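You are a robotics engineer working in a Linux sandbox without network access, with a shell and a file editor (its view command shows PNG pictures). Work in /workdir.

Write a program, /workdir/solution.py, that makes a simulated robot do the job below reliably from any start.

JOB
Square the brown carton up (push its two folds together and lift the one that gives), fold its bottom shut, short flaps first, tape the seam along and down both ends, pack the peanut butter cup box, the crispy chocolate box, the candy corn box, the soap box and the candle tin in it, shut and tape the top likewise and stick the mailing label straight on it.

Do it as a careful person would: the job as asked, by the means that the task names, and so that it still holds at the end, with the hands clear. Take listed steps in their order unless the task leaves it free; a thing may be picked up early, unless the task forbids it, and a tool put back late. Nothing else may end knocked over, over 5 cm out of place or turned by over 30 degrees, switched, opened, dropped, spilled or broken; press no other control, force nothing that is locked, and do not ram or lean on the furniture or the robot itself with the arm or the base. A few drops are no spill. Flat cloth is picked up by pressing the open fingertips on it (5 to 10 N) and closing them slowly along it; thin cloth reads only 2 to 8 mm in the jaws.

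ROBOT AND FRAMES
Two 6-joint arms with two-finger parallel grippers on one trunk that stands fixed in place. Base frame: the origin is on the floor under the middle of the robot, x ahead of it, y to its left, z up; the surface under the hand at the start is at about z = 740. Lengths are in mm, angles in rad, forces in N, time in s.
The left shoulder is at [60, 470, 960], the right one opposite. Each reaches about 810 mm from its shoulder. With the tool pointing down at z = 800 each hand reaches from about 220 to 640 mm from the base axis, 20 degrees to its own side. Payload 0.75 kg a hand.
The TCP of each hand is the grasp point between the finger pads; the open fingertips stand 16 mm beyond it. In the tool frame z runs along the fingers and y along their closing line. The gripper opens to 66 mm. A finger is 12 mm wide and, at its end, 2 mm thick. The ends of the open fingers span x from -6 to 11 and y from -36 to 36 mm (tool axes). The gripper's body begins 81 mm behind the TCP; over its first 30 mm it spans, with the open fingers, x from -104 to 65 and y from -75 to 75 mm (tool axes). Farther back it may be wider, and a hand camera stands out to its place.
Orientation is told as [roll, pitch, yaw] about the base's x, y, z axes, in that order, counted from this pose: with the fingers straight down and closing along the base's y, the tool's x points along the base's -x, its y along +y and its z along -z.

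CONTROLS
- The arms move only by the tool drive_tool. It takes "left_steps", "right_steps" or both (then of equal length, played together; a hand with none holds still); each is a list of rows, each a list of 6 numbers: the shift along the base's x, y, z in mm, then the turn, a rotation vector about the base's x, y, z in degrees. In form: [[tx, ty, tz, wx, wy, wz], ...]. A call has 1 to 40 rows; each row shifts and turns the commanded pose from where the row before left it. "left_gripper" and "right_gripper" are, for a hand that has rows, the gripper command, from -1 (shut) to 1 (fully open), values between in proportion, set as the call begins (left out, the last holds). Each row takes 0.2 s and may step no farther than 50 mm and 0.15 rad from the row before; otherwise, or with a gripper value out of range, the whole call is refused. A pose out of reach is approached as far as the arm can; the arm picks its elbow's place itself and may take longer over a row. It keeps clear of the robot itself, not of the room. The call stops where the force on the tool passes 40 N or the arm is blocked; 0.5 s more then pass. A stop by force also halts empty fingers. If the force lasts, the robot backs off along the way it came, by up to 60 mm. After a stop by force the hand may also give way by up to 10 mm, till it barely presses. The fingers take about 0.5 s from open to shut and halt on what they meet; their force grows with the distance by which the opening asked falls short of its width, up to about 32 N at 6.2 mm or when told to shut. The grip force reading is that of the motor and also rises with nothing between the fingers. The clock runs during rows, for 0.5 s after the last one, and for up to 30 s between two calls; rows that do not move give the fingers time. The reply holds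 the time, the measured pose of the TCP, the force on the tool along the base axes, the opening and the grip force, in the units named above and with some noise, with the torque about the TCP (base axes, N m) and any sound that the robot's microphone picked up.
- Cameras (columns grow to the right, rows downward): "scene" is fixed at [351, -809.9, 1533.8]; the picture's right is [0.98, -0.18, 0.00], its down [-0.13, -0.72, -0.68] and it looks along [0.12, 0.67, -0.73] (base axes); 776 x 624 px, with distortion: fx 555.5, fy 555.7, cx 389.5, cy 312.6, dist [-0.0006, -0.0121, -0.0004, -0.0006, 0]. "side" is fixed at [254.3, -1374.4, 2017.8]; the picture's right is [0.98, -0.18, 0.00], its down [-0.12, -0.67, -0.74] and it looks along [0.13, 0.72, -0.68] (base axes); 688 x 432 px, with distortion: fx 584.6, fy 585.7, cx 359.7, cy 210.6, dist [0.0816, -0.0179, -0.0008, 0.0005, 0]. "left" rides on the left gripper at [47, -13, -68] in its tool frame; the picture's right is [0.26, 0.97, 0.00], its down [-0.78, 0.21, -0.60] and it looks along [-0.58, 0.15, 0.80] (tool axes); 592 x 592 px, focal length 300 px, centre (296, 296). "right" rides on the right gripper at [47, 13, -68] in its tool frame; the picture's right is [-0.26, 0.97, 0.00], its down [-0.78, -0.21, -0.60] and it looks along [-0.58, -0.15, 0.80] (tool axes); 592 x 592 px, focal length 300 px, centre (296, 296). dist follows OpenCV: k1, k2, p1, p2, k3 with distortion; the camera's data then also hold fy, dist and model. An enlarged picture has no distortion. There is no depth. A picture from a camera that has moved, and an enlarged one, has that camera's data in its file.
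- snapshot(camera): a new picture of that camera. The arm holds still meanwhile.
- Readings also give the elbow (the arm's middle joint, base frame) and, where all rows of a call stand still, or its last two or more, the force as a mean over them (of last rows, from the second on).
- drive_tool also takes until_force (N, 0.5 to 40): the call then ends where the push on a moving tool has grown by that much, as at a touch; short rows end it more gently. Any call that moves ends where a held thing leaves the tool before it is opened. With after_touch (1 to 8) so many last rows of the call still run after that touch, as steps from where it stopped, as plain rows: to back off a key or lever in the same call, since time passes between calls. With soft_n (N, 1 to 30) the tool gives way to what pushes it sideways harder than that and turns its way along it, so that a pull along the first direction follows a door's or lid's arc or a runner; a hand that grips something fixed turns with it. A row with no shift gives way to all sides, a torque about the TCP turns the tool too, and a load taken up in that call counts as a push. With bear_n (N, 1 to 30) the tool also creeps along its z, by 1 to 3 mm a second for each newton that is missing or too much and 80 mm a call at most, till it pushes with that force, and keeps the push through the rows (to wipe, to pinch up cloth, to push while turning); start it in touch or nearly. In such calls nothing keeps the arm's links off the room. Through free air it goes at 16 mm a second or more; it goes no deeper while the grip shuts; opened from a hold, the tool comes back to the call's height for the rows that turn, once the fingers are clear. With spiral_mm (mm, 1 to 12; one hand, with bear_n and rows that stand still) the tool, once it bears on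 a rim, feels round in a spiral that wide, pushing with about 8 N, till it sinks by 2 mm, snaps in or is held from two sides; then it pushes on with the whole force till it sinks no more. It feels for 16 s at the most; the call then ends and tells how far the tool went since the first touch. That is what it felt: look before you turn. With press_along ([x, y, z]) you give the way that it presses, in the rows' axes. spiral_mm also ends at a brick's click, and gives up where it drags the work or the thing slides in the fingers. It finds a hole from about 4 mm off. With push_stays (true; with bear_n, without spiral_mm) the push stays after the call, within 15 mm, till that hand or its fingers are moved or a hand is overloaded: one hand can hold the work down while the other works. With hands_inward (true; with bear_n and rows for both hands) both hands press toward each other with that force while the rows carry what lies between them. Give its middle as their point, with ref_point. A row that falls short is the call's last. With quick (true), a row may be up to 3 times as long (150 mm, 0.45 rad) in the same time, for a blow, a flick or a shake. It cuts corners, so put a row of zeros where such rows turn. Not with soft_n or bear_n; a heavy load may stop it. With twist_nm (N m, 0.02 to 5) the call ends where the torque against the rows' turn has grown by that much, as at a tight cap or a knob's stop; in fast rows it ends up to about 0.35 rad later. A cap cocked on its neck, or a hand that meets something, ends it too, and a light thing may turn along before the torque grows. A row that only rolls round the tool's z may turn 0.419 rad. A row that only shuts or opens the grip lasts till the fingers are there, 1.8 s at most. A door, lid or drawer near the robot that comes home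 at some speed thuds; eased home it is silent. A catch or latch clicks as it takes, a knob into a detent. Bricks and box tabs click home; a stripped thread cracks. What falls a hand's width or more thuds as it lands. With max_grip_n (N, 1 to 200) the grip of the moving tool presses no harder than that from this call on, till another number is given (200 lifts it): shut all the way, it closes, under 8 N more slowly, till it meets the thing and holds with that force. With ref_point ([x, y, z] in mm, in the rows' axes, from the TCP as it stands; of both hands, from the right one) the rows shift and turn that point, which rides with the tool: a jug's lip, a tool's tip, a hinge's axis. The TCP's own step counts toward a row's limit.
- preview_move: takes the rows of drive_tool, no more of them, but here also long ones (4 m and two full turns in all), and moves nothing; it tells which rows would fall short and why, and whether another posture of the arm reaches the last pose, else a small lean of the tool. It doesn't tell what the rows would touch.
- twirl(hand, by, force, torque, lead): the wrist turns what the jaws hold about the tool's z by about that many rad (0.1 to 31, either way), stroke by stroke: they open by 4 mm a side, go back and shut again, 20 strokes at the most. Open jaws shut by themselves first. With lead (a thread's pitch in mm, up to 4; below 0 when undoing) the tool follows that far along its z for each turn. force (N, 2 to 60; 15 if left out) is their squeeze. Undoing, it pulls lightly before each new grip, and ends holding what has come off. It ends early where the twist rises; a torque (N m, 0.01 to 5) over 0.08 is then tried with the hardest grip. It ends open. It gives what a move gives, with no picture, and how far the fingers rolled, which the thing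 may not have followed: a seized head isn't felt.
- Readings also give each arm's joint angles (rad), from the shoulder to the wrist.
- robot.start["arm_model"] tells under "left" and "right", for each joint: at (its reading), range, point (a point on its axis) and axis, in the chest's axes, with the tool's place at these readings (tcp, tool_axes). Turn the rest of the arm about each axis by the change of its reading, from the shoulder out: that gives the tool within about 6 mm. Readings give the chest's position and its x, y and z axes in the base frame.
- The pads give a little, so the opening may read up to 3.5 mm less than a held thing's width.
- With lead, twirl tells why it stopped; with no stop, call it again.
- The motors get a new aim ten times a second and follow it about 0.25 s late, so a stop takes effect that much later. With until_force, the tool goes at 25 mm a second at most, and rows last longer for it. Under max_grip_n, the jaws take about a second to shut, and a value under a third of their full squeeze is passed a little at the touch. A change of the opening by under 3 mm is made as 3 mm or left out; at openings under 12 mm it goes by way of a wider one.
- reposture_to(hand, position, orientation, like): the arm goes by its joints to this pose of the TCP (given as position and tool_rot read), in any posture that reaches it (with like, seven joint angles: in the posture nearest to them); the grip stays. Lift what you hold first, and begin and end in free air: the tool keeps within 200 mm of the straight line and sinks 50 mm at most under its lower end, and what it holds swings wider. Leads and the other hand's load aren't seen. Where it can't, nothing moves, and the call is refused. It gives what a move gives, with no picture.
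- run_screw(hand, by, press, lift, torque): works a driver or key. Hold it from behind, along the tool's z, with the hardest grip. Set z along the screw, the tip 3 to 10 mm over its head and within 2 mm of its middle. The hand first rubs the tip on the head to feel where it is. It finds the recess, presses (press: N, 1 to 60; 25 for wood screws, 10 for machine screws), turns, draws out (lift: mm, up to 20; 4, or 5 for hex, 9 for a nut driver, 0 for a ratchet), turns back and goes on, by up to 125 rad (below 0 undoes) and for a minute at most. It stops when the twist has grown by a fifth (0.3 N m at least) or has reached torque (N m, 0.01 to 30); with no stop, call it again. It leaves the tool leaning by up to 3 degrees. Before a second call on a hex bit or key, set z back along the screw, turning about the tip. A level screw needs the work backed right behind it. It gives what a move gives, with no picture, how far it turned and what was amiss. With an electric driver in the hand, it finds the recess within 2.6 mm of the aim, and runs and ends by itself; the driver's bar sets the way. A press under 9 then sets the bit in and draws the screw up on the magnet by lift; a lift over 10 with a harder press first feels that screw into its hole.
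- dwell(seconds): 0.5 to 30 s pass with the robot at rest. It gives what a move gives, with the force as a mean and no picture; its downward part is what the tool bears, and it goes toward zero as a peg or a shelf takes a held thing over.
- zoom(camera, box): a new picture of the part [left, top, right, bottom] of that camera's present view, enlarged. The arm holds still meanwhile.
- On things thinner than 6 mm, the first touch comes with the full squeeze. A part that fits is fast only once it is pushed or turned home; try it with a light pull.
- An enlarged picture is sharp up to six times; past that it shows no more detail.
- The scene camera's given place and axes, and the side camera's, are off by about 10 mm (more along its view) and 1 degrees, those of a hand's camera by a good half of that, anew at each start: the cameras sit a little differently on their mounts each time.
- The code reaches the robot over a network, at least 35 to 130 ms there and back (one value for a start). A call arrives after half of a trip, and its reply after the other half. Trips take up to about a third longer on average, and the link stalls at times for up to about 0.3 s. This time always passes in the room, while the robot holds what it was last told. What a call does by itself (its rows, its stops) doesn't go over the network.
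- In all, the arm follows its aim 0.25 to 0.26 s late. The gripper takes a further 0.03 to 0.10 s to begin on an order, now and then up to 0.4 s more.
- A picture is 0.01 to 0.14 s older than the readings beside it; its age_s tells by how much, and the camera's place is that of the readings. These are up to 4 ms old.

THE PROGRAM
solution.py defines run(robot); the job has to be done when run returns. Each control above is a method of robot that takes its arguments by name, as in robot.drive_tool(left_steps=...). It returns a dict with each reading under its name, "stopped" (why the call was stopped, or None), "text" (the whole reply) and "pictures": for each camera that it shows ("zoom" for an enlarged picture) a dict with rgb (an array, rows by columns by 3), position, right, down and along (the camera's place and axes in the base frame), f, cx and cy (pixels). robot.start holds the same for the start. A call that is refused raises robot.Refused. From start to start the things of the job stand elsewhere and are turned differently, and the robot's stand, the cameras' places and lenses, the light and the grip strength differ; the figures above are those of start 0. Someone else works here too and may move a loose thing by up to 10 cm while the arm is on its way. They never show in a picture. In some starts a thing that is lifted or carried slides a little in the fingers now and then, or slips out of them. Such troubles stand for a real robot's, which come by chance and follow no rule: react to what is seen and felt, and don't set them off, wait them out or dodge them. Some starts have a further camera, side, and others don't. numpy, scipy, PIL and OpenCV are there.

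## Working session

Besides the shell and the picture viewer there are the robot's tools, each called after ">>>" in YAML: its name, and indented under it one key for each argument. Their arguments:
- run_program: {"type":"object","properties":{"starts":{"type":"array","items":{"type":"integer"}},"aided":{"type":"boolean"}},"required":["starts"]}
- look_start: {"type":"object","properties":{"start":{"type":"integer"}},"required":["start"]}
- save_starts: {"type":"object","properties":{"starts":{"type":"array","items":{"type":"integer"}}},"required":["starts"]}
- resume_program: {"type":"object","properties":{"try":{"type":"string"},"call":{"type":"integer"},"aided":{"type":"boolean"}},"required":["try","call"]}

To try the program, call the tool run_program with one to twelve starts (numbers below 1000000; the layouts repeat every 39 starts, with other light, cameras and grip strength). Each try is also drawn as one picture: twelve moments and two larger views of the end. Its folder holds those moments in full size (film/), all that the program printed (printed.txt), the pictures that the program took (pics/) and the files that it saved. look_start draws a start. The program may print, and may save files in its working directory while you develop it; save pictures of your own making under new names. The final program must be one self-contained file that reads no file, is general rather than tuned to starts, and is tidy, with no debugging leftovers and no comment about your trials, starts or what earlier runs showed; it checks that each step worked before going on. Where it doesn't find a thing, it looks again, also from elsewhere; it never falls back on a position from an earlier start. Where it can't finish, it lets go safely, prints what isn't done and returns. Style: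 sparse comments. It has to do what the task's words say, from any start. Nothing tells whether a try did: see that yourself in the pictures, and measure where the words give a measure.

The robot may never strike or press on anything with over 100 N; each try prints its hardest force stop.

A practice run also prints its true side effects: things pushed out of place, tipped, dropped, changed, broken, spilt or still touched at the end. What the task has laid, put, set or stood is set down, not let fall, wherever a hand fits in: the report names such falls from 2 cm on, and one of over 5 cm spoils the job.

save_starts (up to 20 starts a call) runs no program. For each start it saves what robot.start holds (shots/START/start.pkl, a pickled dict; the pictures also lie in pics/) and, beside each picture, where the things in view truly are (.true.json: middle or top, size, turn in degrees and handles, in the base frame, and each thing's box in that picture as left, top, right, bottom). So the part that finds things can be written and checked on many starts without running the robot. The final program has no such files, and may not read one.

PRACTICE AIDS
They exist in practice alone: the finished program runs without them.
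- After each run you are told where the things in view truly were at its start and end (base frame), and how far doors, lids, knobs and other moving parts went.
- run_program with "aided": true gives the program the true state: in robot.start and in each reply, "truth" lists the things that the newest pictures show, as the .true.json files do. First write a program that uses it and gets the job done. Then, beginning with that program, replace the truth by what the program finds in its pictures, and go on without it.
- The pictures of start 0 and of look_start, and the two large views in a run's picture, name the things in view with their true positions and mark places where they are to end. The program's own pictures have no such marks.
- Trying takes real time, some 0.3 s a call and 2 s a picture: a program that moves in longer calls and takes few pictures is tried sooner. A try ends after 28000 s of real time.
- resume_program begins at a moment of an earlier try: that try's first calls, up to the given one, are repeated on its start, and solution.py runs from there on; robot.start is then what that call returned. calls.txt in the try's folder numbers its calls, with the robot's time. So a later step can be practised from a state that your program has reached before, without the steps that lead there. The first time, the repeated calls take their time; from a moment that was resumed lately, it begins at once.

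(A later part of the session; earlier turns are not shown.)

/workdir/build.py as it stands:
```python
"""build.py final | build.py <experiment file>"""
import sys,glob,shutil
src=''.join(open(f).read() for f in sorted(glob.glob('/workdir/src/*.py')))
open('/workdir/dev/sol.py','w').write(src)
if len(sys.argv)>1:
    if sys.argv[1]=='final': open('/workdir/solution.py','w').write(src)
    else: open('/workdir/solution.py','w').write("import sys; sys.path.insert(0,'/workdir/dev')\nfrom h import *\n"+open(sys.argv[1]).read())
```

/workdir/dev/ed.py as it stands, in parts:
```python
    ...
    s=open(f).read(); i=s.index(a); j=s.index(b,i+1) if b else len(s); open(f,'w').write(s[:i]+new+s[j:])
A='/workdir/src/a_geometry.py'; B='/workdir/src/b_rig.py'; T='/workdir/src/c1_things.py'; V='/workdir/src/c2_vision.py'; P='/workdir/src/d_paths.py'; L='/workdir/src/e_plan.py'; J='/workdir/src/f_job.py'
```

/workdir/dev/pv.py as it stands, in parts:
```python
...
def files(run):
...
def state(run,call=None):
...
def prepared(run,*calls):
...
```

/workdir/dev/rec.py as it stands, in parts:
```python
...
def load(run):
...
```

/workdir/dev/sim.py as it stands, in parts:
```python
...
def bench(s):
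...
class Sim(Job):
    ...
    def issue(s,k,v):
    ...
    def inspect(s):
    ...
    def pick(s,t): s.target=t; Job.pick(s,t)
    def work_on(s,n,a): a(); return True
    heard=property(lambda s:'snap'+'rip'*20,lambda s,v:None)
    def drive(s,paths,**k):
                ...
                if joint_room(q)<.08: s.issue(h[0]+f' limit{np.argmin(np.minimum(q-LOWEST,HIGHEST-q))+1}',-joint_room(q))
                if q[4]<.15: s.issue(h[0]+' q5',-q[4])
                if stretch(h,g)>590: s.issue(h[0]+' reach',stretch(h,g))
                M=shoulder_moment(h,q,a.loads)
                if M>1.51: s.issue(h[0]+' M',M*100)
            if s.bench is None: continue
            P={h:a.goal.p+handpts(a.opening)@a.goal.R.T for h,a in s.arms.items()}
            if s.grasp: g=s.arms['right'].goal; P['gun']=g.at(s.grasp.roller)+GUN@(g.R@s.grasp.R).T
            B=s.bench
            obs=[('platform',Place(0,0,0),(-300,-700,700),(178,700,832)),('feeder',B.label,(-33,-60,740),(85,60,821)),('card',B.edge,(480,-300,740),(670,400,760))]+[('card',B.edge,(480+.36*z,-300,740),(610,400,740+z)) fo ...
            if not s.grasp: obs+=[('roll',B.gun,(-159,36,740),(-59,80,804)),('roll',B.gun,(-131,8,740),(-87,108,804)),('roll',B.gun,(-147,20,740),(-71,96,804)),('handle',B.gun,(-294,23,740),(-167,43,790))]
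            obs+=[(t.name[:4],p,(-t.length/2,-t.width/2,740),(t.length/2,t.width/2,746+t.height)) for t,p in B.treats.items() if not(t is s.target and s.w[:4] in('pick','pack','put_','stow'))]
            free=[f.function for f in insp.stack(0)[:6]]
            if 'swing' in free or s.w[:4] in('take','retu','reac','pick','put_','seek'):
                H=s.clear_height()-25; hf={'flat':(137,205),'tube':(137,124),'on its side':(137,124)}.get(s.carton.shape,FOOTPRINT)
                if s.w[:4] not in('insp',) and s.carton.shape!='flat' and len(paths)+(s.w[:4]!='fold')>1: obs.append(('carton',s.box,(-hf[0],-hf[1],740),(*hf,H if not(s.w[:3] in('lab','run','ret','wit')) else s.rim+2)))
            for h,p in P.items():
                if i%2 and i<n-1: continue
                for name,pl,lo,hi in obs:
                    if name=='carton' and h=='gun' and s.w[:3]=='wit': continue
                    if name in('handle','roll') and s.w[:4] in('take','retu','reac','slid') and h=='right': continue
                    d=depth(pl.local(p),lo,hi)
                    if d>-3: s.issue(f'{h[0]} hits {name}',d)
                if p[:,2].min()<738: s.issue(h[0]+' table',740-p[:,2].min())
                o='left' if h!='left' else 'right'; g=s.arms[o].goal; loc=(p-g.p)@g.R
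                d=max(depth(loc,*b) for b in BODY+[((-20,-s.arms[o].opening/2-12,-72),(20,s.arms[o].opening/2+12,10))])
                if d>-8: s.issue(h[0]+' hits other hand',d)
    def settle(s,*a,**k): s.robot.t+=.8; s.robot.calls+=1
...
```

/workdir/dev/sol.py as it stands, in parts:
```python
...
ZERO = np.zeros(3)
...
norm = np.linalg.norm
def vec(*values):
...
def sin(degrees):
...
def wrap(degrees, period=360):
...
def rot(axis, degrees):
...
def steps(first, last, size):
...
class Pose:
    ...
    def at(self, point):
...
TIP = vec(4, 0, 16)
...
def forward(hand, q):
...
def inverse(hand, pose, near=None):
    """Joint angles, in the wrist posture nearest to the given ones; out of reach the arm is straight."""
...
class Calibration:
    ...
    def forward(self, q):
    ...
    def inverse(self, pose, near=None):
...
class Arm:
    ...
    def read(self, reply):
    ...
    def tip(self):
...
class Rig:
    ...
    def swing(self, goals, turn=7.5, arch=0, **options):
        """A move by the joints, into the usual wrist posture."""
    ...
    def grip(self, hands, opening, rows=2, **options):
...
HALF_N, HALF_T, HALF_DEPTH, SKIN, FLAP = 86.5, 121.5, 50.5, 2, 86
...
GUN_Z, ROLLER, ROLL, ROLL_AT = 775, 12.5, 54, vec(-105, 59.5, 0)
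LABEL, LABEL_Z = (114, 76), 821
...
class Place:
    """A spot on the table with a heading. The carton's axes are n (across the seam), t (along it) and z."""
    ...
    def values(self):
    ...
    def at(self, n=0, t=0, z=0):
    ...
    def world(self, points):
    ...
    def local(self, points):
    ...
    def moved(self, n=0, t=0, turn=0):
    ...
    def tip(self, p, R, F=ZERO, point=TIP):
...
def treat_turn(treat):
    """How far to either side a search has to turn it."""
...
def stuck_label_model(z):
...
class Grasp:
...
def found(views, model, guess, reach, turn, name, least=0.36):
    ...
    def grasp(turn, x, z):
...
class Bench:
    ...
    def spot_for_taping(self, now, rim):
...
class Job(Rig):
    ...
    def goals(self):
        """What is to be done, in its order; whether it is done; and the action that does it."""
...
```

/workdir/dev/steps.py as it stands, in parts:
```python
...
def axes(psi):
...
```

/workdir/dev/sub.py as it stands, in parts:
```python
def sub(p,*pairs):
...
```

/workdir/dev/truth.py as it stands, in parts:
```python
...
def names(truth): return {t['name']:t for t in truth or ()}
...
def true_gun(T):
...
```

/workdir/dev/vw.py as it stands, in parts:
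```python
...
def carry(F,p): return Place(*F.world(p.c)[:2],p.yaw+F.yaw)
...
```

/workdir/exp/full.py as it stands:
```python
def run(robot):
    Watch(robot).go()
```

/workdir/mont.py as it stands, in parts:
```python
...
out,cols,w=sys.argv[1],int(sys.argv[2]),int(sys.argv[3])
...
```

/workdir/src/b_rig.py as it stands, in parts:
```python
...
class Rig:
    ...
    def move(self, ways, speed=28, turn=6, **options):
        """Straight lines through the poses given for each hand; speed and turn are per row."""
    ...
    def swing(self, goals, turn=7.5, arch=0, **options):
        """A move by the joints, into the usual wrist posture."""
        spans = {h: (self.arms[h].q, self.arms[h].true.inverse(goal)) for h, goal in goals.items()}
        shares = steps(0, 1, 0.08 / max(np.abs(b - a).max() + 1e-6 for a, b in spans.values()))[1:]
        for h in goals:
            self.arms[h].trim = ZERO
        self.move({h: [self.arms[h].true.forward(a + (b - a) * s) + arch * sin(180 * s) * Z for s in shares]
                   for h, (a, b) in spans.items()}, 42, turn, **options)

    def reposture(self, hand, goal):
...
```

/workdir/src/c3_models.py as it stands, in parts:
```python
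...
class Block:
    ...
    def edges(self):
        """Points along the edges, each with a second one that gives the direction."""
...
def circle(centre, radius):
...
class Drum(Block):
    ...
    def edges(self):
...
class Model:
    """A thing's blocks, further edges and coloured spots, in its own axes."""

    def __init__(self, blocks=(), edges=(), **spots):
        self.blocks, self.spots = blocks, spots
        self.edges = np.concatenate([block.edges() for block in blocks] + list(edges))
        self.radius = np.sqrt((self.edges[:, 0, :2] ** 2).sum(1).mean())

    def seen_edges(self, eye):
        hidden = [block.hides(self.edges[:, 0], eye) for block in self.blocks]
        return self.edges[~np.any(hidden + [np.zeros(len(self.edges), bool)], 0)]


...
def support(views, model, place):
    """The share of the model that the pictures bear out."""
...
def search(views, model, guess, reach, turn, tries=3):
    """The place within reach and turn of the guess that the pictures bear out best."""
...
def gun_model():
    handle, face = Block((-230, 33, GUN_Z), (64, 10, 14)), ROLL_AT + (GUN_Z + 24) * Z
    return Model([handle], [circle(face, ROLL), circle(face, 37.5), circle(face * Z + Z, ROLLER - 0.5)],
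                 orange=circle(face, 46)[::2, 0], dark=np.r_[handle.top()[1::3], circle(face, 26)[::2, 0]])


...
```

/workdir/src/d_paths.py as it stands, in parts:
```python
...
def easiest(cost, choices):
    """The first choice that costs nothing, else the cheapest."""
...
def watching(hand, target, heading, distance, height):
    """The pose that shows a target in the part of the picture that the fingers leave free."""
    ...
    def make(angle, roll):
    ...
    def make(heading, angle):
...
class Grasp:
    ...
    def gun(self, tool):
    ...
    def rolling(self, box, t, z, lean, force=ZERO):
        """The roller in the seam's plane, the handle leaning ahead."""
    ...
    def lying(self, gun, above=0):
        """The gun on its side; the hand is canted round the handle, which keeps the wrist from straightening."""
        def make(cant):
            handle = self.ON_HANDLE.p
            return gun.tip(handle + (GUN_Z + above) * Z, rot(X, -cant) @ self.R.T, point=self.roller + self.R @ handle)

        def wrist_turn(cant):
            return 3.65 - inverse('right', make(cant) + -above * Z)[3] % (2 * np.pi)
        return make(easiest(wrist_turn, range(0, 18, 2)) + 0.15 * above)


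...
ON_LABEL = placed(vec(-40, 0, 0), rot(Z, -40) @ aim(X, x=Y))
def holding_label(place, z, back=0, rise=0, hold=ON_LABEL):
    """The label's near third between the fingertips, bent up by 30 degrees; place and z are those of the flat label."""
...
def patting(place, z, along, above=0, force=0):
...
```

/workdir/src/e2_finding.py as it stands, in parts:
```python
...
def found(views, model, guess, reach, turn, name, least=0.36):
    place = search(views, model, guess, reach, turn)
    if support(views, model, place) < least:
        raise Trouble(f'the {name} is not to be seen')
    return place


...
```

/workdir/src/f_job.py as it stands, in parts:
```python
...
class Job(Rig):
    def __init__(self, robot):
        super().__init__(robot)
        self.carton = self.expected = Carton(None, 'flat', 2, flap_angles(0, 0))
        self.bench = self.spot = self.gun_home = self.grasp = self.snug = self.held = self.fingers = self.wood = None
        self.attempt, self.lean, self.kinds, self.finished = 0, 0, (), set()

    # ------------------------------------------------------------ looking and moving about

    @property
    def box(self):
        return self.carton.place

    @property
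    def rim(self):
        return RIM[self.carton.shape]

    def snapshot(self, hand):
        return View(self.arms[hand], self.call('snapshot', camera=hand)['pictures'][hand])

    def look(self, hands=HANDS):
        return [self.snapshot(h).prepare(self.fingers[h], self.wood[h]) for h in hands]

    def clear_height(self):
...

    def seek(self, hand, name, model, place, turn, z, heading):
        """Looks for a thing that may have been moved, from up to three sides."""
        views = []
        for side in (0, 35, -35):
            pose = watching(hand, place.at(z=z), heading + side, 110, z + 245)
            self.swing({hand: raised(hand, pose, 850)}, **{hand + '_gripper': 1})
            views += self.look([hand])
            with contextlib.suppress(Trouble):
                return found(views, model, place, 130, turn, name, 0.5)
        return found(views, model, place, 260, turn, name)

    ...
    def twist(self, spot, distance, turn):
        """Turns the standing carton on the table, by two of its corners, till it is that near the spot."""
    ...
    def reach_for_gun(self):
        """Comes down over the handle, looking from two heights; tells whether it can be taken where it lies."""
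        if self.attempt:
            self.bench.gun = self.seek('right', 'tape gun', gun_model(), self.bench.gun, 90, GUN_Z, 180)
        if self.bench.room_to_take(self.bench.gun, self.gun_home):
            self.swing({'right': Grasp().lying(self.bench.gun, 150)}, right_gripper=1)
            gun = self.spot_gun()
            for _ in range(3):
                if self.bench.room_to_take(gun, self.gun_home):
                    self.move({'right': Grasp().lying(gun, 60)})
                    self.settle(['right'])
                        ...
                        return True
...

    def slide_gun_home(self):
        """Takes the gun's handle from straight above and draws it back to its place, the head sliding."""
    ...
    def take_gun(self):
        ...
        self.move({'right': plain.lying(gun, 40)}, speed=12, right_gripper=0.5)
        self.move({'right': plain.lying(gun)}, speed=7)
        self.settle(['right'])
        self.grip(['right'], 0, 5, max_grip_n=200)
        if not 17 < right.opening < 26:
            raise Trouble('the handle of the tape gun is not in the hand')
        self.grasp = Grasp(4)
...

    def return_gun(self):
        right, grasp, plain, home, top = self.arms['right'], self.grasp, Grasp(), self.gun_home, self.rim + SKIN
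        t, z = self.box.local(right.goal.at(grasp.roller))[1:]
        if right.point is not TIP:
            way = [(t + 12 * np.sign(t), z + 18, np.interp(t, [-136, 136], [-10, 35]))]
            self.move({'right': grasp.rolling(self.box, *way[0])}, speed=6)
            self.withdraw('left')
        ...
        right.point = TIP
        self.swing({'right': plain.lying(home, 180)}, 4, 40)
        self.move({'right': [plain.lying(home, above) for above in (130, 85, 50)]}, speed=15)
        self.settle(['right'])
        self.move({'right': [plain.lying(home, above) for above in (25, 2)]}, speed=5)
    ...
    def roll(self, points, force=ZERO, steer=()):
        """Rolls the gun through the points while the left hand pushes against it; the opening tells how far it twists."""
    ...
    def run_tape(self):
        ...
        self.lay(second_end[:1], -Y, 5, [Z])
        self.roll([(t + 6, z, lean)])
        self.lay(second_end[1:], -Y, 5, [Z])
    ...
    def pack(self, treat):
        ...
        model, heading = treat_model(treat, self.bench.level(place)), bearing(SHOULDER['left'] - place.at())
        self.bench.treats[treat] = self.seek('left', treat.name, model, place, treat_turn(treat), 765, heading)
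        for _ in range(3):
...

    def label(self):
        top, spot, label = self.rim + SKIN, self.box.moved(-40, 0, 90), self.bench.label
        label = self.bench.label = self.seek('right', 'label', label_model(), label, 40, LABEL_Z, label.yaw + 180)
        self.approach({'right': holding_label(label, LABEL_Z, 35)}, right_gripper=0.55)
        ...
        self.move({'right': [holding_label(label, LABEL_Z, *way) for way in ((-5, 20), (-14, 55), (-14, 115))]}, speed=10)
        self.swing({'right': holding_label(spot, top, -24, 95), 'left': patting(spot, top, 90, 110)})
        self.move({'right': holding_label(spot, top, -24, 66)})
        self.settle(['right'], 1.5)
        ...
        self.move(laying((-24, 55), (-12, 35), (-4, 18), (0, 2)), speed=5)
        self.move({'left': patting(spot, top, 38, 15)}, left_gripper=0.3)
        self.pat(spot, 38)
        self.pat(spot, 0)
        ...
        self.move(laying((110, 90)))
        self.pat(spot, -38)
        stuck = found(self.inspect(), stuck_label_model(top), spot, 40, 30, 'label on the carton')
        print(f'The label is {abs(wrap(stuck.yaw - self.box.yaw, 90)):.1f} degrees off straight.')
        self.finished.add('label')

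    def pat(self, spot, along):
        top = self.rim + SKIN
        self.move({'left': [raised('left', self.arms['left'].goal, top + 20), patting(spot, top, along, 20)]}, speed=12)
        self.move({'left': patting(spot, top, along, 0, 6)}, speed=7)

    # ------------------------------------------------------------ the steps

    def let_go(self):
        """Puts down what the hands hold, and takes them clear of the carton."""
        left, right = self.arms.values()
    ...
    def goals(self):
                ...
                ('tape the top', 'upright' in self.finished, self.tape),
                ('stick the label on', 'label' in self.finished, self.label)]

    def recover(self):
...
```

View /workdir/v/a.png

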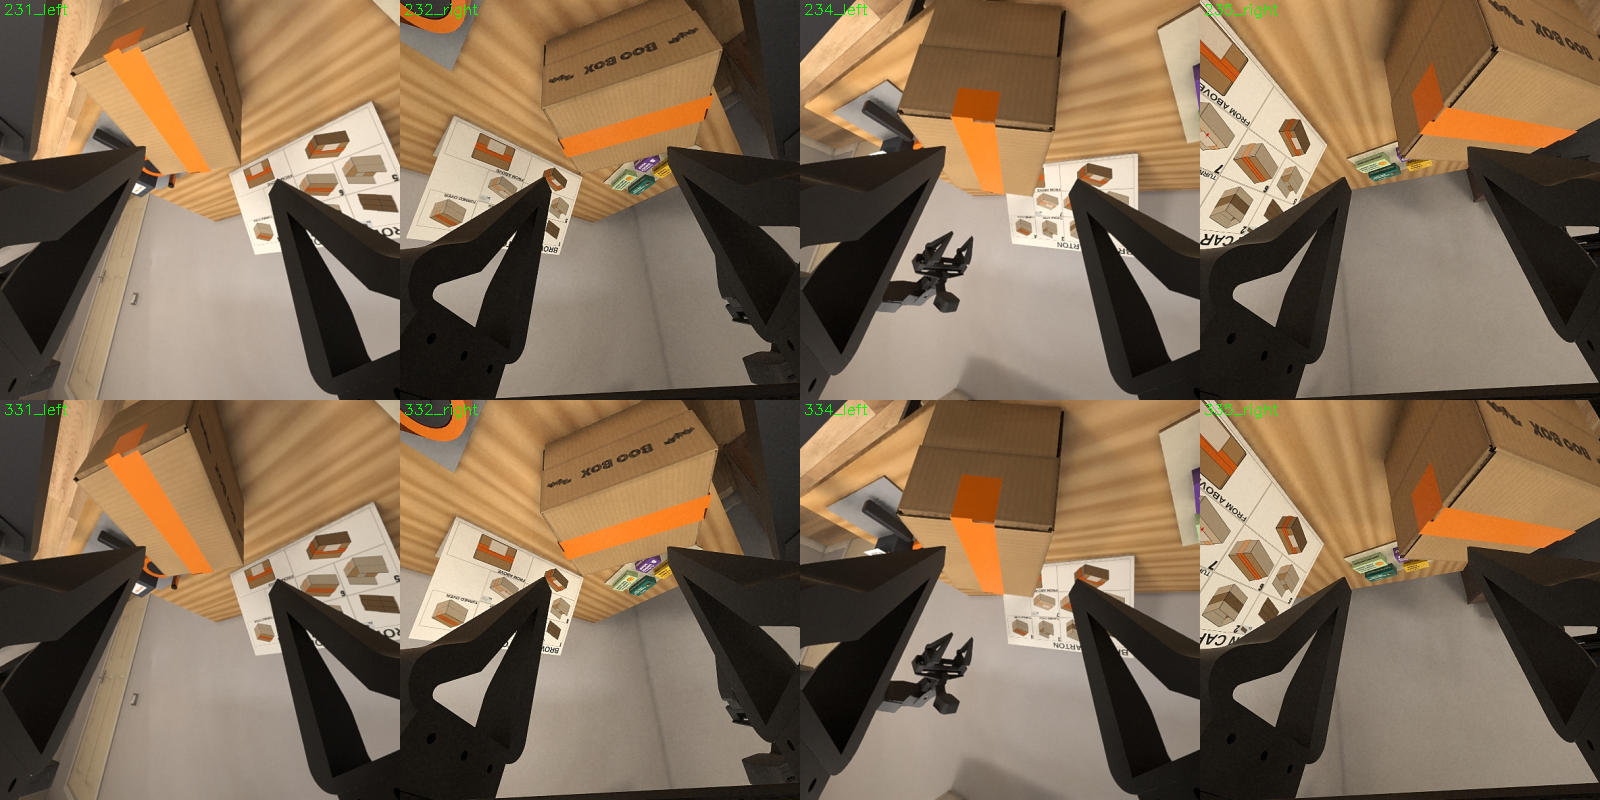

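```bash
cd /workdir && cat dev/rec.py; cat > dev/t17.py <<'EOF'
"""wall B steps of every recorded pass"""
import sys,pickle,glob; sys.path.insert(0,'/workdir/dev')
from sol import *
def recs(run):
    R=[]
    with open(f'/workdir/runs/{run}/rec.pkl','rb') as f:
        while True:
            try: R.append(pickle.load(f))
            except EOFError: return R
for d in sorted(glob.glob(f'/workdir/runs/{sys.argv[1]}_*')):
    run=d.split('/')[-1]; out=[]; last=None
    for r in recs(run):
        if r['h']!='right' or not r['where'].endswith('/drive') and 0: continue
        w=r['where']
        if r['box'] is None: continue
        B=Place(*r['box']); g=B.local(r['goal']); e=(r['tip']-r['goal'])@B.R
        side=float(sys.argv[2])
        if 'roll' in w and 130<g[1]*side<145 and abs(g[0])<2:
            top=929 if g[2]>860 else 845
            out.append(f"{g[2]-top:.0f}{'p' if norm(r['F'])>1 else ''}({e[1]:.0f},{e[2]:.0f},o{r['opening']-22:.1f}){''.join(x.strip()[0].upper() for x in (r['heard'] or '').split(',') if x)}"); last=r['n']
        elif out and r['n']>last+3: print(run[:3]+run[9:],last,' '.join(out)); out=[]
EOF
./py dev/t17.py '10[57]' 1 | cut -c1-260
```

```text
"""rec.py RUN first last [l|r]: tip and error in the carton's axes"""
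import sys,pickle; sys.path.insert(0,'/workdir/dev')
from sol import *
import glob
np.set_printoptions(precision=1, suppress=True, linewidth=220)
def load(run):
    f=open(glob.glob(f'/workdir/runs/{run}/rec.pkl')[0],'rb'); R=[]
    while True:
        try: R.append(pickle.load(f))
        except EOFError: return R
if __name__=='__main__':
    lo,hi=map(int,sys.argv[2:4])
    for r in load(sys.argv[1]):
        if lo<=r['n']<=hi and r['h'][0] in ''.join(sys.argv[4:5] or 'lr'):
            b=Place(*r['box']); I=lambda v:np.round(v).astype(int)
            print(r['n'],r['h'][0],r['where'].split('/')[-1],I(b.local(r['goal'])),'e',(r['tip']-r['goal'])@b.R,'r%.0f'%np.degrees(norm(to_rotvec(r['R']@r['GR'].T))),'F',I(r['F']@b.R),'read',I(np.array(r['force'])@b.R),'o%.0f'%r['opening'],*([(r['q']*100).round().astype(int)] if 'q' in sys.argv[5:] else []),r['heard'] or '')
10552 153 -12(-0,-1,o-0.2) -12p(-5,5,o0.3)R -12(-1,0,o0.3) -31p(-3,-2,o0.5)R -48p(-4,4,o0.9)R -43p(-3,-8,o1.6)S
10552 468 -12(-1,-2,o-0.2) -12p(-4,2,o0.2)R -12(-2,2,o0.2) -31p(-0,5,o0.2)R -48p(-1,1,o0.3)R -43p(-2,-7,o0.8)SRS
10557 166 -12(-1,0,o-0.2) -12p(-6,5,o0.4)R -12(1,3,o0.3) -31p(-2,-3,o0.4)R -48p(-5,5,o0.8)R -43p(-2,-8,o1.1)S
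10557 652 -12(-2,-21,o-0.2)
10568 176 -12(-1,-1,o-0.2) -12p(-14,4,o1.1)R -12(-3,2,o1.3) -31p(-0,4,o1.5) -33p(0,1,o1.7) -35p(1,2,o1.9) -48p(3,2,o1.9)R -50p(2,3,o1.9) -52p(2,1,o1.9) -43p(4,-11,o1.9)S
10568 452 -12(-0,-12,o-0.2) -12p(-8,-15,o0.9)R
10575 308 -12(-2,3,o-0.2) -12p(-11,8,o0.9)R -12(0,0,o0.9) -31p(-5,1,o1.3)R -48p(-3,3,o1.3)R -43p(-0,-8,o1.5)S
10575 590 -12(-3,-1,o-0.2) -12p(-14,7,o1.3)R -12(-4,-0,o1.5) -31p(2,3,o1.5)R -48p(-0,-0,o1.7)R -43p(3,-5,o1.7)S
10582 155 -12(1,0,o-0.2) -12p(-13,2,o1.4)R -12(-1,1,o1.2) -31p(2,0,o1.2) -33p(2,-3,o1.6)R -48p(1,4,o2.4) -50p(0,3,o3.0) -52p(-4,8,o3.8) -43p(-6,-7,o4.2)S
10582 411 -12(-1,-16,o-0.2)
10582 486 -12(-5,-19,o0.0)
10582 567 -12(2,-4,o-0.2) -12p(-13,3,o1.2)R -12(-3,0,o1.2) -31p(-0,4,o1.6) -33p(-2,6,o2.8) -35p(-0,7,o3.2) -48p(-2,-3,o3.2) -50p(-1,-1,o3.2) -52p(-1,1,o3.2) -43p(-5,-6,o4.0)S
10741 188 -12(1,1,o-0.1) -12p(-14,3,o1.8)R -12(3,3,o1.6) -31p(4,2,o1.8)R -48p(5,2,o1.8)R -43p(7,-6,o1.9)S
10757 164 -12(0,-3,o-0.2) -12p(-11,9,o1.1)R -12(-2,4,o1.3) -31p(4,4,o1.3)R -48p(4,1,o1.3)R -43p(0,-5,o2.0)S
10757 508 -12(0,-3,o-0.2) -12p(-4,2,o0.4)R -12(-5,4,o0.8) -31p(4,5,o0.8)R -48p(4,5,o0.8)R -43p(1,-6,o1.1)SRS
10767 190 -12(3,-0,o-0.2) -12p(-8,3,o0.6)R -12(-5,3,o0.6) -31p(1,3,o0.6) -33p(-0,4,o0.6) -35p(-2,5,o0.8) -48p(-1,-1,o0.8)R -50p(-2,1,o0.8) -52p(-1,1,o0.8) -43p(-7,-5,o2.0) -43p(3,-9,o2.5)S
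10767 475 -12(-0,-2,o-0.2) -12p(-0,-1,o0.1)R -12(-3,6,o0.1) -31p(1,8,o0.1)R -48p(0,2,o0.1)R -43p(-1,-5,o0.6)SRSRS
10768 180 -12(0,-3,o-0.2) -12p(-14,5,o1.4)R -12(-3,6,o1.4) -31p(5,20,o1.0) -33p(8,18,o0.4) -35p(6,20,o-0.2) -48p(10,26,o0.8) -50p(9,25,o0.0) -52p(9,28,o0.8) -43p(12,25,o-0.2) -43p(1,33,o-0.2) -43p(-0,35,o-0.2)
10768 278 -12(-2,-1,o-0.2) -12p(-15,5,o1.4)R -12(-2,2,o1.5) -31p(3,4,o1.4) -33p(2,-0,o1.4) -35p(2,-2,o1.4) -48p(-2,2,o2.4)R -50p(2,-1,o2.4) -52p(-6,7,o4.5) -43p(-6,-10,o4.5)S
10768 561 -12(-0,-2,o-0.2) -12p(-13,7,o1.4)R -12(-1,-0,o1.5) -31p(6,4,o1.5)R -48p(5,1,o1.5)R -43p(8,-11,o1.5)SRS
10782 150 -12(-0,-2,o-0.2) -12p(-16,4,o1.2)R -12(-3,3,o1.2) -31p(-1,6,o1.4) -33p(-0,2,o1.6) -35p(1,3,o1.8) -48p(3,-1,o1.8)R -50p(4,1,o1.8) -52p(2,2,o1.8) -43p(1,-10,o2.4)S
10782 436 -12(-2,-3,o-0.2) -12p(-12,4,o1.2)R -12(-5,4,o1.6) -31p(4,5,o1.6)R -48p(4,2,o1.6)R -43p(6,-8,o1.6)SRS
10787 209 -12(1,0,o-0.3) -12p(-6,6,o0.4)R -12(0,2,o0.4) -31p(2,2,o0.4)R -48p(1,3,o0.4)R -43p(-6,-4,o1.6)S
10787 483 -12(-1,-1,o-0.3) -12p(-3,4,o0.0)R -12(0,1,o0.0) -31p(-1,4,o0.0)R -48p(-1,2,o0.0)R -43p(-4,-7,o0.8)SRS
```

```bash
cd /workdir && rm -rf src_bak_0330 && cp -r src src_bak_0330 && cat dev/sub.py && cat > /tmp/e.py <<'EOF'
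import sys; sys.path.insert(0,'/workdir/dev')
from sub import sub
sub('b_rig.py','''        """A move by the joints, into the usual wrist posture."""
        spans = {h: (self.arms[h].q, self.arms[h].true.inverse(goal)) for h, goal in goals.items()}
        shares = steps(0, 1, 0.08 / max(np.abs(b - a).max() + 1e-6 for a, b in spans.values()))[1:]
        for h in goals:
            self.arms[h].trim = ZERO
        self.move({h: [self.arms[h].true.forward(a + (b - a) * s) + arch * sin(180 * s) * Z for s in shares]
                   for h, (a, b) in spans.items()}, 42, turn, **options)
''','''        """A move by the joints into the usual wrist posture, lifted where the fingertips would dip."""
        turns = {h: self.arms[h].true.inverse(goal) - self.arms[h].q for h, goal in goals.items()}
        shares = steps(0, 1, 0.08 / (np.abs(list(turns.values())).max() + 1e-6))[1:]

        def on_way(h, share):
            arm = self.arms[h]
            pose = arm.true.forward(arm.q + share * turns[h])
            dip = min(arm.goal.at(TIP)[2], goals[h].at(TIP)[2]) - pose.at(TIP)[2]
            return pose + (max(0, dip) + arch * sin(180 * share)) * Z
        for h in goals:
            self.arms[h].trim = ZERO
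        self.move({h: [on_way(h, share) for share in shares] for h in goals}, 42, turn, **options)
''')
sub('c3_models.py','''    """A thing's blocks, further edges and coloured spots, in its own axes."""

    def __init__(self, blocks=(), edges=(), **spots):
        self.blocks, self.spots = blocks, spots
        self.edges = np.concatenate([block.edges() for block in blocks] + list(edges))
        self.radius = np.sqrt((self.edges[:, 0, :2] ** 2).sum(1).mean())
''','''    """A thing's blocks, further edges and coloured spots, in its own axes; its parts have to be seen by themselves."""

    def __init__(self, blocks=(), edges=(), parts=(), **spots):
        self.blocks, self.parts, self.spots = blocks, parts, spots
        self.edges = np.concatenate([block.edges() for block in blocks] + list(edges))
        points = self.edges[:, 0]
        self.radius = np.sqrt((points[:, :2] ** 2).sum(1).mean())
        self.length = np.ptp(points[:, 0])
        self.top = vec(*(points.min(0) + points.max(0))[:2] / 2, points[:, 2].max())
''','''circle(face * Z + Z, ROLLER - 0.5)],
''','''circle(face * Z + Z, ROLLER - 0.5)],
                 [Model([handle], dark=handle.top()[1::3])],
''')
sub('e2_finding.py','''    if support(views, model, place) < least:
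''','''    if min(support(views, part, place) for part in [model, *model.parts]) < least:
''')
EOF
python3 /tmp/e.py && python3 build.py && cat > dev/t18.py <<'EOF'
"""support of the gun's handle alone, at the true place and at wrong headings"""
import sys,glob; sys.path.insert(0,'/workdir/dev')
from vw import *
import pv
m=gun_model(); h=m.parts[0]
for d in sorted(glob.glob('/workdir/runs/107_*')+glob.glob('/workdir/runs/105_*')):
    run=d.split('/')[-1]; out=[]
    for c,f in pv.files(run).items():
        if c<100 or 'right' not in f: continue
        st,truth,*_=pickle.load(open(f'{d}/vw/{c:03d}','rb'))
        g=true_gun(names(truth))
        if not g or st['tool'].p[1]>-200 or st['tool'].p[2]>1060 or names(truth)['tape gun']['centre'][2]>790: continue
        s=pv.state(run,c); V=pv.prepared(run,c); q=search(V,m,carry(s['F'],g),8,2,1)
        if support(V,m,q)<.5: continue
        wrong=max(support(V,h,q.moved(*ROLL_AT[:2]).moved(turn=a).moved(*-ROLL_AT[:2])) for a in range(15,350,5))
        out.append(f"{c}:z{st['tool'].p[2]:.0f} {support(V,m,q):.2f}/{support(V,h,q):.2f}/{wrong:.2f}")
    print(run,' | '.join(out))
EOF
./py dev/t18.py
```

```text
def sub(p,*pairs):
    p='/workdir/src/'+p; s=open(p).read()
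    for a,b in zip(pairs[::2],pairs[1::2]):
        assert s.count(a)==1,(p,a,s.count(a))
        s=s.replace(a,b)
    open(p,'w').write(s)Traceback (most recent call last):
  File "/workdir/dev/t18.py", line 12, in <module>
    if not g or st['tool'].p[1]>-200 or st['tool'].p[2]>1060 or names(truth)['tape gun']['centre'][2]>790: continue
                                                                ~~~~~~~~~~~~^^^^^^^^^^^^
KeyError: 'tape gun'
```

```bash
cd /workdir && grep -n "def true_gun" -A6 dev/truth.py; sed -i "s/names(truth)\['tape gun'\]\['centre'\]\[2\]>790/next(t for t in truth if 'tape gun' in t['name'])['centre'][2]>790/" dev/t18.py; ./py dev/t18.py
```

```text
26:def true_gun(T):
27-    g=T.get('black tape gun')
28-    return g and Place(*g['centre'][:2],g['yaw']).moved(141,-50)
29-def true_label(T):
30-    g=T.get('mailing label')
31-    return g and Place(*g['centre'][:2],g['yaw']+90)
32-def true_treat(T,t):
105_start52 106:z916 0.86/0.78/0.14 | 108:z825 0.90/0.87/0.16 | 417:z915 0.85/0.75/0.11 | 421:z825 0.91/0.87/0.17 | 489:z1008 0.81/0.35/0.12
105_start57 119:z915 0.91/0.87/0.14 | 121:z826 0.93/0.88/0.15 | 492:z915 0.91/0.88/0.13 | 496:z826 0.91/0.85/0.13 | 513:z914 0.89/0.81/0.13 | 515:z825 0.94/0.89/0.18 | 528:z915 0.88/0.81/0.10 | 531:z826 0.92/0.87/0.16 | 544:z915 0.89/0.80/0.13 | 548:z826 0.91/0.85/0.17 | 561:z916 0.89/0.80/0.11 | 563:z827 0.92/0.88/0.17 | 580:z914 0.89/0.83/0.13 | 583:z825 0.90/0.82/0.19 | 600:z915 0.90/0.78/0.10 | 603:z826 0.95/0.94/0.17
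105_start67 
105_start68 126:z914 0.88/0.86/0.15 | 128:z823 0.93/0.90/0.15 | 411:z914 0.88/0.83/0.14 | 413:z824 0.91/0.86/0.14
105_start75 612:z1008 0.81/0.26/0.11
105_start82 101:z827 0.90/0.87/0.16 | 371:z916 0.89/0.88/0.11 | 374:z825 0.91/0.87/0.16 | 437:z916 0.91/0.88/0.13 | 439:z826 0.90/0.84/0.17 | 512:z915 0.88/0.87/0.15 | 514:z826 0.92/0.88/0.15 | 587:z1008 0.89/0.35/0.15
107_start41 115:z915 0.88/0.84/0.09 | 117:z825 0.92/0.93/0.18 | 135:z962 0.91/0.00/0.13 | 137:z915 0.87/0.83/0.11 | 140:z826 0.91/0.96/0.17 | 412:z914 0.88/0.82/0.09 | 414:z826 0.92/0.95/0.15 | 443:z960 0.61/0.00/0.29 | 445:z917 0.80/0.70/0.14 | 447:z826 0.76/0.17/0.13 | 452:z848 0.76/0.49/0.20 | 463:z959 0.85/0.72/0.12 | 467:z849 0.94/0.00/0.32 | 480:z963 0.81/0.48/0.16 | 484:z848 0.95/0.00/0.29 | 497:z963 0.82/0.45/0.17 | 501:z847 0.95/0.00/0.27 | 514:z964 0.79/0.44/0.22 | 519:z848 0.94/0.00/0.31 | 532:z963 0.81/0.46/0.15 | 536:z848 0.86/0.73/0.17
107_start57 107:z916 0.91/0.88/0.15 | 109:z825 0.93/0.88/0.17 | 457:z915 0.92/0.89/0.14 | 460:z826 0.93/0.89/0.15 | 531:z1008 0.83/0.33/0.15
107_start67 498:z1006 0.82/0.29/0.11
107_start68 117:z914 0.90/0.87/0.14 | 119:z825 0.92/0.89/0.15 | 211:z962 0.64/0.00/0.22 | 213:z915 0.81/0.72/0.13 | 216:z824 0.92/0.91/0.15 | 219:z824 0.91/0.90/0.16 | 515:z914 0.90/0.88/0.13 | 518:z823 0.93/0.90/0.17 | 584:z1007 0.82/0.24/0.15
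107_start82 103:z915 0.88/0.85/0.14 | 105:z825 0.92/0.87/0.16 | 391:z917 0.86/0.88/0.15 | 393:z825 0.90/0.83/0.16 | 456:z1007 0.90/0.27/0.13
107_start87 114:z914 0.84/0.79/0.12 | 116:z825 0.94/0.94/0.18 | 159:z966 0.86/0.00/0.10 | 161:z913 0.85/0.84/0.16 | 165:z827 0.91/0.91/0.14 | 430:z915 0.84/0.76/0.10 | 434:z827 0.91/0.93/0.15 | 506:z1006 0.87/0.28/0.11
```

```bash
cd /workdir && cat > /tmp/e.py <<'EOF'
import sys; sys.path.insert(0,'/workdir/dev')
from sub import sub
sub('f_job.py','''    def seek(self, hand, name, model, place, turn, z, heading):
        """Looks for a thing that may have been moved, from up to three sides."""
        views = []
        for side in (0, 35, -35):
            pose = watching(hand, place.at(z=z), heading + side, 110, z + 245)
''','''    def seek(self, hand, name, model, place, turn, heading):
        """Looks for a thing that may have been moved, from up to three sides."""
        views, target = [], place.world(model.top)
        for side in (0, 35, -35):
            pose = watching(hand, target, heading + side, 110, target[2] + max(240, model.length))
''',
"self.seek('right', 'tape gun', gun_model(), self.bench.gun, 90, GUN_Z, 180)","self.seek('right', 'tape gun', gun_model(), self.bench.gun, 90, 180)",
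"place, treat_turn(treat), 765, heading)","place, treat_turn(treat), heading)",
"label, 40, LABEL_Z, label.yaw + 180)","label, 40, label.yaw + 180)",
'''        self.move({'right': plain.lying(gun)}, speed=7)
        self.settle(['right'])
        self.grip(['right'], 0, 5, max_grip_n=200)
        if not 17 < right.opening < 26:
''','''        self.move({'right': plain.lying(gun, 10)}, speed=8)
        self.settle(['right'])
        self.move({'right': plain.lying(gun)}, speed=4)
        self.grip(['right'], 0, 5, max_grip_n=200)
        if not 17 < right.opening < 31:
''',
'''        t, z = self.box.local(right.goal.at(grasp.roller))[1:]
        if right.point is not TIP:
''','''        t, z = self.box.local(right.goal.at(grasp.roller))[1:]
        seated = right.point is not TIP
        if seated:
''',
'''        self.swing({'right': plain.lying(home, 180)}, 4, 40)
        self.move({'right': [plain.lying(home, above) for above in (130, 85, 50)]}, speed=15)
''','''        self.swing({'right': plain.lying(home, 180 if seated else 260)}, 4, 40)
        self.move({'right': [plain.lying(home, above) for above in (180, 130, 85, 50)]}, speed=15)
''',
"self.roll([(t + 6, z, lean)])","self.roll([(t + 9, z, lean), (t + 7, *second_end[1][1:3])])",
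"""        self.swing({'right': holding_label(spot, top, -24, 95), 'left': patting(spot, top, 90, 110)})
""","""        self.swing({'right': holding_label(spot, top, -24, 95), 'left': patting(spot, top, 90, 110)}, arch=50)
""")
sub('d_paths.py','''        def make(cant):
            handle = self.ON_HANDLE.p
            return gun.tip(handle + (GUN_Z + above) * Z, rot(X, -cant) @ self.R.T, point=self.roller + self.R @ handle)

        def wrist_turn(cant):
            return 3.65 - inverse('right', make(cant) + -above * Z)[3] % (2 * np.pi)
        return make(easiest(wrist_turn, range(0, 18, 2)) + 0.15 * above)
''','''        def make(cant, lift=0):
            handle = self.ON_HANDLE.p
            return gun.tip(handle + (GUN_Z + lift) * Z, rot(X, -cant) @ self.R.T, point=self.roller + self.R @ handle)
        cant = easiest(lambda cant: 3.52 - inverse('right', make(cant))[3] % (2 * np.pi), range(0, 18, 2))
        return make(cant + 0.15 * min(above, 180), above + 0.3 * cant)
''')
EOF
python3 /tmp/e.py && python3 build.py && python3 - <<'EOF'
import re
p='/workdir/dev/sim.py'; s=open(p).read()
s=s.replace("""            B=s.bench
""","""            B=s.bench
            if 'label' in s.w and s.arms['right'].opening==0 and 'swing' in [f.function for f in insp.stack(0)[:6]]:
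                g=s.arms['right'].goal@ON_LABEL.reverse; P['label']=np.array([g.at(vec(x,y,z)) for x in(0,57) for y in(-38,38) for z in(0,-20)])
                s.issue('label low',-P['label'][:,2].min())
""")
s=s.replace("o='left' if h!='left' else 'right'","o='left' if h!='left' else 'right'")
s=s.replace("def work_on(s,n,a): a(); return True","""def grasp_fail(s): pass
    def work_on(s,n,a):
        if os.environ.get('BAD') and n=='tape the bottom' and not s.attempt:
            s.twist(s.bench.spot_for_taping(s.box,s.rim),12,3); s.take_gun(); top=s.rim+SKIN
            s.swing({'right':s.grasp.rolling(s.box,-175,max(top-30,875),0),'left':watching('left',s.box.at(0,-130,top),s.box.yaw+75,290,top+190)},4,40)
            s.let_go(); s.inspect(); s.slide_gun_home(); return True
        a(); return True""")
open(p,'w').write(s)
EOF
(BAD=1 ./py dev/sim.py $(seq 0 19) > /tmp/s1.txt 2>&1 &  BAD=1 ./py dev/sim.py $(seq 20 38) > /tmp/s2.txt 2>&1; wait); cat /tmp/s1.txt; echo; cat /tmp/s2.txt
```

```text
label@1816:upr label low 20 2:-873 9:-873 13:-875 7:-876 10:-876 0:-876 18:-876
pick@1743:upr l hits card 2 17:2.51 18:-1.28
pick@1743:upr l jump 1 18:0.32
pick@1748:upr l hits card 3 12:11.7 18:4.14 17:3.05
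pick@1751:upr l hits card 3 12:11.7 17:3.05 18:2.98
pick@1754:upr l hits card 3 17:3.05 12:3 18:2.98
reach_for_gun@1590:bot r jump 2 7:0.314 13:0.31
reach_for_gun@1590:upr r jump 2 7:0.314 13:0.31
return_gun@1632:bot l hits carton 20 2:3.21 19:3.21 18:3.21 17:3.21 16:3.21 15:3.21 14:3.21
return_gun@1632:upr l hits carton 20 7:3.21 6:3.21 19:3.21 18:3.21 17:3.21 16:3.21 15:3.21
return_gun@1641:bot g table 20 19:19.6 18:19.6 17:19.6 16:19.6 15:19.6 14:19.6 12:19.6
return_gun@1641:upr g table 20 19:19.6 18:19.6 17:19.6 16:19.6 15:19.6 14:19.6 12:19.6
square_up@1449:fla l hits cand 1 2:5.87
take_gun@1624:bot g table 1 2:3.53
take_gun@1624:upr g table 1 2:3.53
tip_up@1467:tub r limit6 1 2:-0.0754
tip_up@1468:tub r limit6 1 2:-0.0754

label@1816:upr label low 19 27:-875 38:-876 20:-876 23:-877 30:-877 29:-877 24:-877
reach_for_gun@1590:bot r jump 2 27:0.312 20:0.306
reach_for_gun@1590:upr r jump 2 27:0.312 20:0.306
return_gun@1632:bot l hits carton 19 38:3.21 37:3.21 36:3.21 35:3.21 34:3.21 33:3.21 32:3.21
return_gun@1632:upr l hits carton 19 38:3.21 37:3.21 36:3.21 35:3.21 34:3.21 33:3.21 32:3.21
return_gun@1636:bot r reach 2 36:592 28:592
return_gun@1641:bot g table 19 38:19.6 37:19.6 36:19.6 35:19.6 34:19.6 33:19.6 32:19.6
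return_gun@1641:upr g table 19 38:19.6 37:19.6 36:19.6 35:19.6 34:19.6 33:19.6 32:19.6
run_tape@1696:bot r reach 2 36:592 28:592
run_tape@1697:bot r reach 2 36:590 28:590
slide_flat@1409:fla r q5 1 22:-0.0829
slide_flat@1411:fla r q5 1 22:-0.0606
slide_flat@1412:fla r q5 1 22:-0.0824
work_on@45:bot r hits carton 1 35:1.11
```

```bash
cd /workdir && cat > /tmp/e.py <<'EOF'
import sys; sys.path.insert(0,'/workdir/dev')
from sub import sub
sub('f_job.py','''    def label(self):
        top, spot, label = self.rim + SKIN, self.box.moved(-40, 0, 90), self.bench.label
''','''    @property
    def label_spot(self):
        return self.box.moved(-40, 0, 90)

    def lay_label(self):
        top, spot, label = self.rim + SKIN, self.label_spot, self.bench.label
''','''        self.move({'left': patting(spot, top, 38, 15)}, left_gripper=0.3)
''','''        self.finished.add('label laid')
        self.move({'left': patting(spot, top, 38, 15)}, left_gripper=0.3)
''','''        self.pat(spot, -38)
        stuck = found(self.inspect(), stuck_label_model(top), spot, 40, 30, 'label on the carton')
        print(f'The label is {abs(wrap(stuck.yaw - self.box.yaw, 90)):.1f} degrees off straight.')
        self.finished.add('label')
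''','''        self.pat(spot, -38)

    def find_stuck_label(self):
        return found(self.inspect(), stuck_label_model(self.rim + SKIN), self.label_spot, 40, 30, 'label on the carton')

    def press_label(self):
        stuck = self.find_stuck_label()
        self.swing({'left': patting(stuck, self.rim + SKIN, 38, 50)}, left_gripper=0.3)
        for along in (38, 0, -38):
            self.pat(stuck, along)
        crooked = abs(wrap(self.find_stuck_label().yaw - self.box.yaw, 90))
        print(f'The label is {crooked:.1f} degrees off straight.')
        self.finished.add('label')
''','''                ('stick the label on', 'label' in self.finished, self.label)]
''','''                ('lay the label on it', 'label laid' in self.finished, self.lay_label),
                ('press the label down', 'label' in self.finished, self.press_label)]
''')
EOF
python3 /tmp/e.py && python3 build.py exp/full.py; grep -l "not in the hand" runs/10[1-7]*/log.txt | while read f; do r=$(basename $(dirname $f)); echo "$r: $(grep -B1 -A1 'not in the hand' $f | grep -v '^--$' | grep 'not in\|let_go' | sed 's/.*Trying to //; s/F\[[^]]*\]//g; s/e\[[^]]*\]//g' | cut -c1-130 | tr '\n' ';' | cut -c1-700)"; done
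```

```text
103_start82: tape the bottom: the handle of the tape gun is not in the hand;  [322] let_go | l [ 334.9  154.  1128.2]   o66.0 | r [ 330.7 -325.4  816.9]   o0.0;
105_start57: tape the top: the handle of the tape gun is not in the hand;  [589] let_go | l [ 354.8  136.2 1046.1]   o65.8 | r [ 418.1 -388.2  758.4]   o27.4;
107_start41: tape the bottom: the handle of the tape gun is not in the hand;  [123] let_go | l [ 340.7  144.9 1126.4]   o65.9 | r [ 438.2 -415.2  758.6]   o26.8;
```

```bash
cd /workdir && for r in $(ls runs | grep -E '^10[1-7]'); do [ -f runs/$r/log.txt ] && grep -h "PRINT Trying\|STOP" runs/$r/log.txt | sed "s/^/$r /; s/; the commanded.*//" | cut -c1-150; done | grep -v "^10[0-4]" | head -60
```

```text
105_start57   PRINT Trying to pack the candle tin: the left hand cannot reach [756. 332. 817.]
105_start57   PRINT Trying to pack the candle tin: the left hand cannot reach [755. 333. 817.]
105_start57   STOP 501 tape/take_gun stopped in row 15 (right hand): the held thing left the tool
105_start57   PRINT Trying to tape the top: stopped in row 15 (right hand): the held thing left the tool
105_start57   STOP 516 tape/take_gun stopped in row 2 (right hand): the force on the tool passed its limit at 46 N (the readings are from after the
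105_start57   PRINT Trying to tape the top: stopped in row 2 (right hand): the force on the tool passed its limit at 46 N (the readings are from after
105_start57   STOP 532 tape/take_gun stopped in row 2 (right hand): the force on the tool passed its limit at 46 N (the readings are from after the
105_start57   PRINT Trying to tape the top: stopped in row 2 (right hand): the force on the tool passed its limit at 46 N (the readings are from after
105_start57   STOP 549 tape/take_gun stopped in row 2 (right hand): the force on the tool passed its limit at 48 N (the readings are from after the
105_start57   PRINT Trying to tape the top: stopped in row 2 (right hand): the force on the tool passed its limit at 48 N (the readings are from after
105_start57   STOP 568 tape/take_gun stopped in row 1 (right hand): the force on the tool passed its limit at 40 N (the readings are from after the
105_start57   PRINT Trying to tape the top: stopped in row 1 (right hand): the force on the tool passed its limit at 40 N (the readings are from after
105_start57   PRINT Trying to tape the top: the handle of the tape gun is not in the hand
105_start57   PRINT Trying to tape the top: the roller has left its track
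105_start57   STOP 653 let_go/let_go/return_gun stopped in row 4 (right hand): the force on the tool passed its limit at 40 N (the readings are from a
105_start57   STOP 654 let_go/let_go/return_gun stopped in row 5 (right hand): the force on the tool passed its limit at 40 N (the readings are from a
105_start67   STOP 49 square_up stopped in row 11 (right hand): the arm was blocked (hand on something outside)
105_start67   PRINT Trying to square the carton up: stopped in row 11 (right hand): the arm was blocked (hand on something outside)
105_start67   STOP 83 square_up stopped in row 11 (right hand): the arm was blocked (hand on something outside)
105_start67   PRINT Trying to square the carton up: stopped in row 11 (right hand): the arm was blocked (hand on something outside)
105_start67   STOP 126 square_up stopped in row 11 (right hand): the arm was blocked
105_start67   PRINT Trying to square the carton up: stopped in row 11 (right hand): the arm was blocked
105_start67   PRINT Trying to square the carton up: a finger has slipped over its fold
105_start67   STOP 211 square_up stopped in row 11 (right hand): the arm was blocked
105_start67   PRINT Trying to square the carton up: stopped in row 11 (right hand): the arm was blocked
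105_start67   STOP 243 square_up stopped in row 11 (right hand): the arm was blocked
105_start67   PRINT Trying to square the carton up: stopped in row 11 (right hand): the arm was blocked
105_start67   PRINT Trying to square the carton up: a finger has slipped over its fold
105_start68   STOP 51 square_up stopped in row 22 (left hand): the force on the tool passed its limit at 40 N (the readings are from after the
105_start68   PRINT Trying to square the carton up: stopped in row 22 (left hand): the force on the tool passed its limit at 40 N (the readings are fr
105_start68   PRINT Trying to tape the top: the roller has left its track
105_start68   STOP 453 let_go/let_go/return_gun stopped in row 4 (right hand): the arm was blocked
105_start68   STOP 454 let_go/let_go/return_gun stopped in row 5 (right hand): the arm was blocked
105_start68   STOP 455 let_go/let_go/return_gun stopped in row 9 (right hand): the arm was blocked
105_start68   PRINT Trying to tape the top: the tape gun is not to be seen
105_start68   PRINT Trying to tape the top: the tape gun is not to be seen
105_start68   PRINT Trying to tape the top: the tape gun is not to be seen
105_start68   PRINT Trying to tape the top: the tape gun is not to be seen
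105_start68   PRINT Trying to tape the top: the tape gun is not to be seen
105_start68   PRINT Trying to tape the top: the tape gun is not to be seen
105_start75   STOP 59 square_up stopped in row 11 (right hand): the arm was blocked
105_start75   PRINT Trying to square the carton up: stopped in row 11 (right hand): the arm was blocked
105_start75   STOP 93 square_up stopped in row 11 (right hand): the arm was blocked (hand on something outside)
105_start75   PRINT Trying to square the carton up: stopped in row 11 (right hand): the arm was blocked (hand on something outside)
105_start75   PRINT Trying to square the carton up: the fold does not give
105_start75   PRINT Trying to square the carton up: a finger has slipped over its fold
105_start75   STOP 174 square_up stopped in row 11 (right hand): the arm was blocked
105_start75   PRINT Trying to square the carton up: stopped in row 11 (right hand): the arm was blocked
105_start82   PRINT Trying to tape the top: the roller has left its track
105_start82   STOP 412 let_go/let_go/return_gun stopped in row 4 (right hand): the arm was blocked
105_start82   STOP 413 let_go/let_go/return_gun stopped in row 6 (right hand): the arm was blocked
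105_start82   PRINT Trying to tape the top: the roller has left its track
105_start82   STOP 487 let_go/let_go/return_gun stopped in row 5 (right hand): the arm was blocked
105_start82   STOP 488 let_go/let_go/return_gun stopped in row 5 (right hand): the arm was blocked
107_start41   PRINT Trying to tape the bottom: the handle of the tape gun is not in the hand
107_start41   STOP 420 tape/take_gun stopped in row 1 (right hand): the force on the tool passed its limit at 40 N (the readings are from after the
107_start41   PRINT Trying to tape the top: stopped in row 1 (right hand): the force on the tool passed its limit at 40 N (the readings are from after
107_start41   PRINT Trying to tape the top: the right hand cannot reach [ 618. -325.  848.]
107_start41   STOP 468 tape/take_gun/slide_gun_home stopped in row 10 (right hand): the force on the tool passed its limit at 50 N (the readings are f
107_start41   PRINT Trying to tape the top: stopped in row 10 (right hand): the force on the tool passed its limit at 50 N (the readings are from afte
```

```bash
cd /workdir && ./lg 107_start57 | sed -n '/candy corn/,/soap/p'; for r in $(ls runs | grep -E '^10[1-7]'); do [ -f runs/$r/log.txt ] && grep -h "STOP.*left the tool" runs/$r/log.txt | sed "s/^/$r /; s/; the commanded.*//" | cut -c1-150; done
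```

```text
-- pack the candy corn box @276 t=582
  STOP 300 pack/pick stopped in row 5 (left hand): the held thing left the tool
  PRINT stopped in row 5 (left hand): the held thing left the tool
-- pack the candy corn box #1 @310 t=627
-- pack the soap box @339 t=665
101_start22   STOP 201 tape/take_gun stopped in row 7 (right hand): the held thing left the tool
103_start82   STOP 284 tape/take_gun stopped in row 7 (right hand): the held thing left the tool
103_start82   STOP 301 tape/take_gun stopped in row 16 (right hand): the held thing left the tool
105_start57   STOP 501 tape/take_gun stopped in row 15 (right hand): the held thing left the tool
107_start57   STOP 300 pack/pick stopped in row 5 (left hand): the held thing left the tool
```

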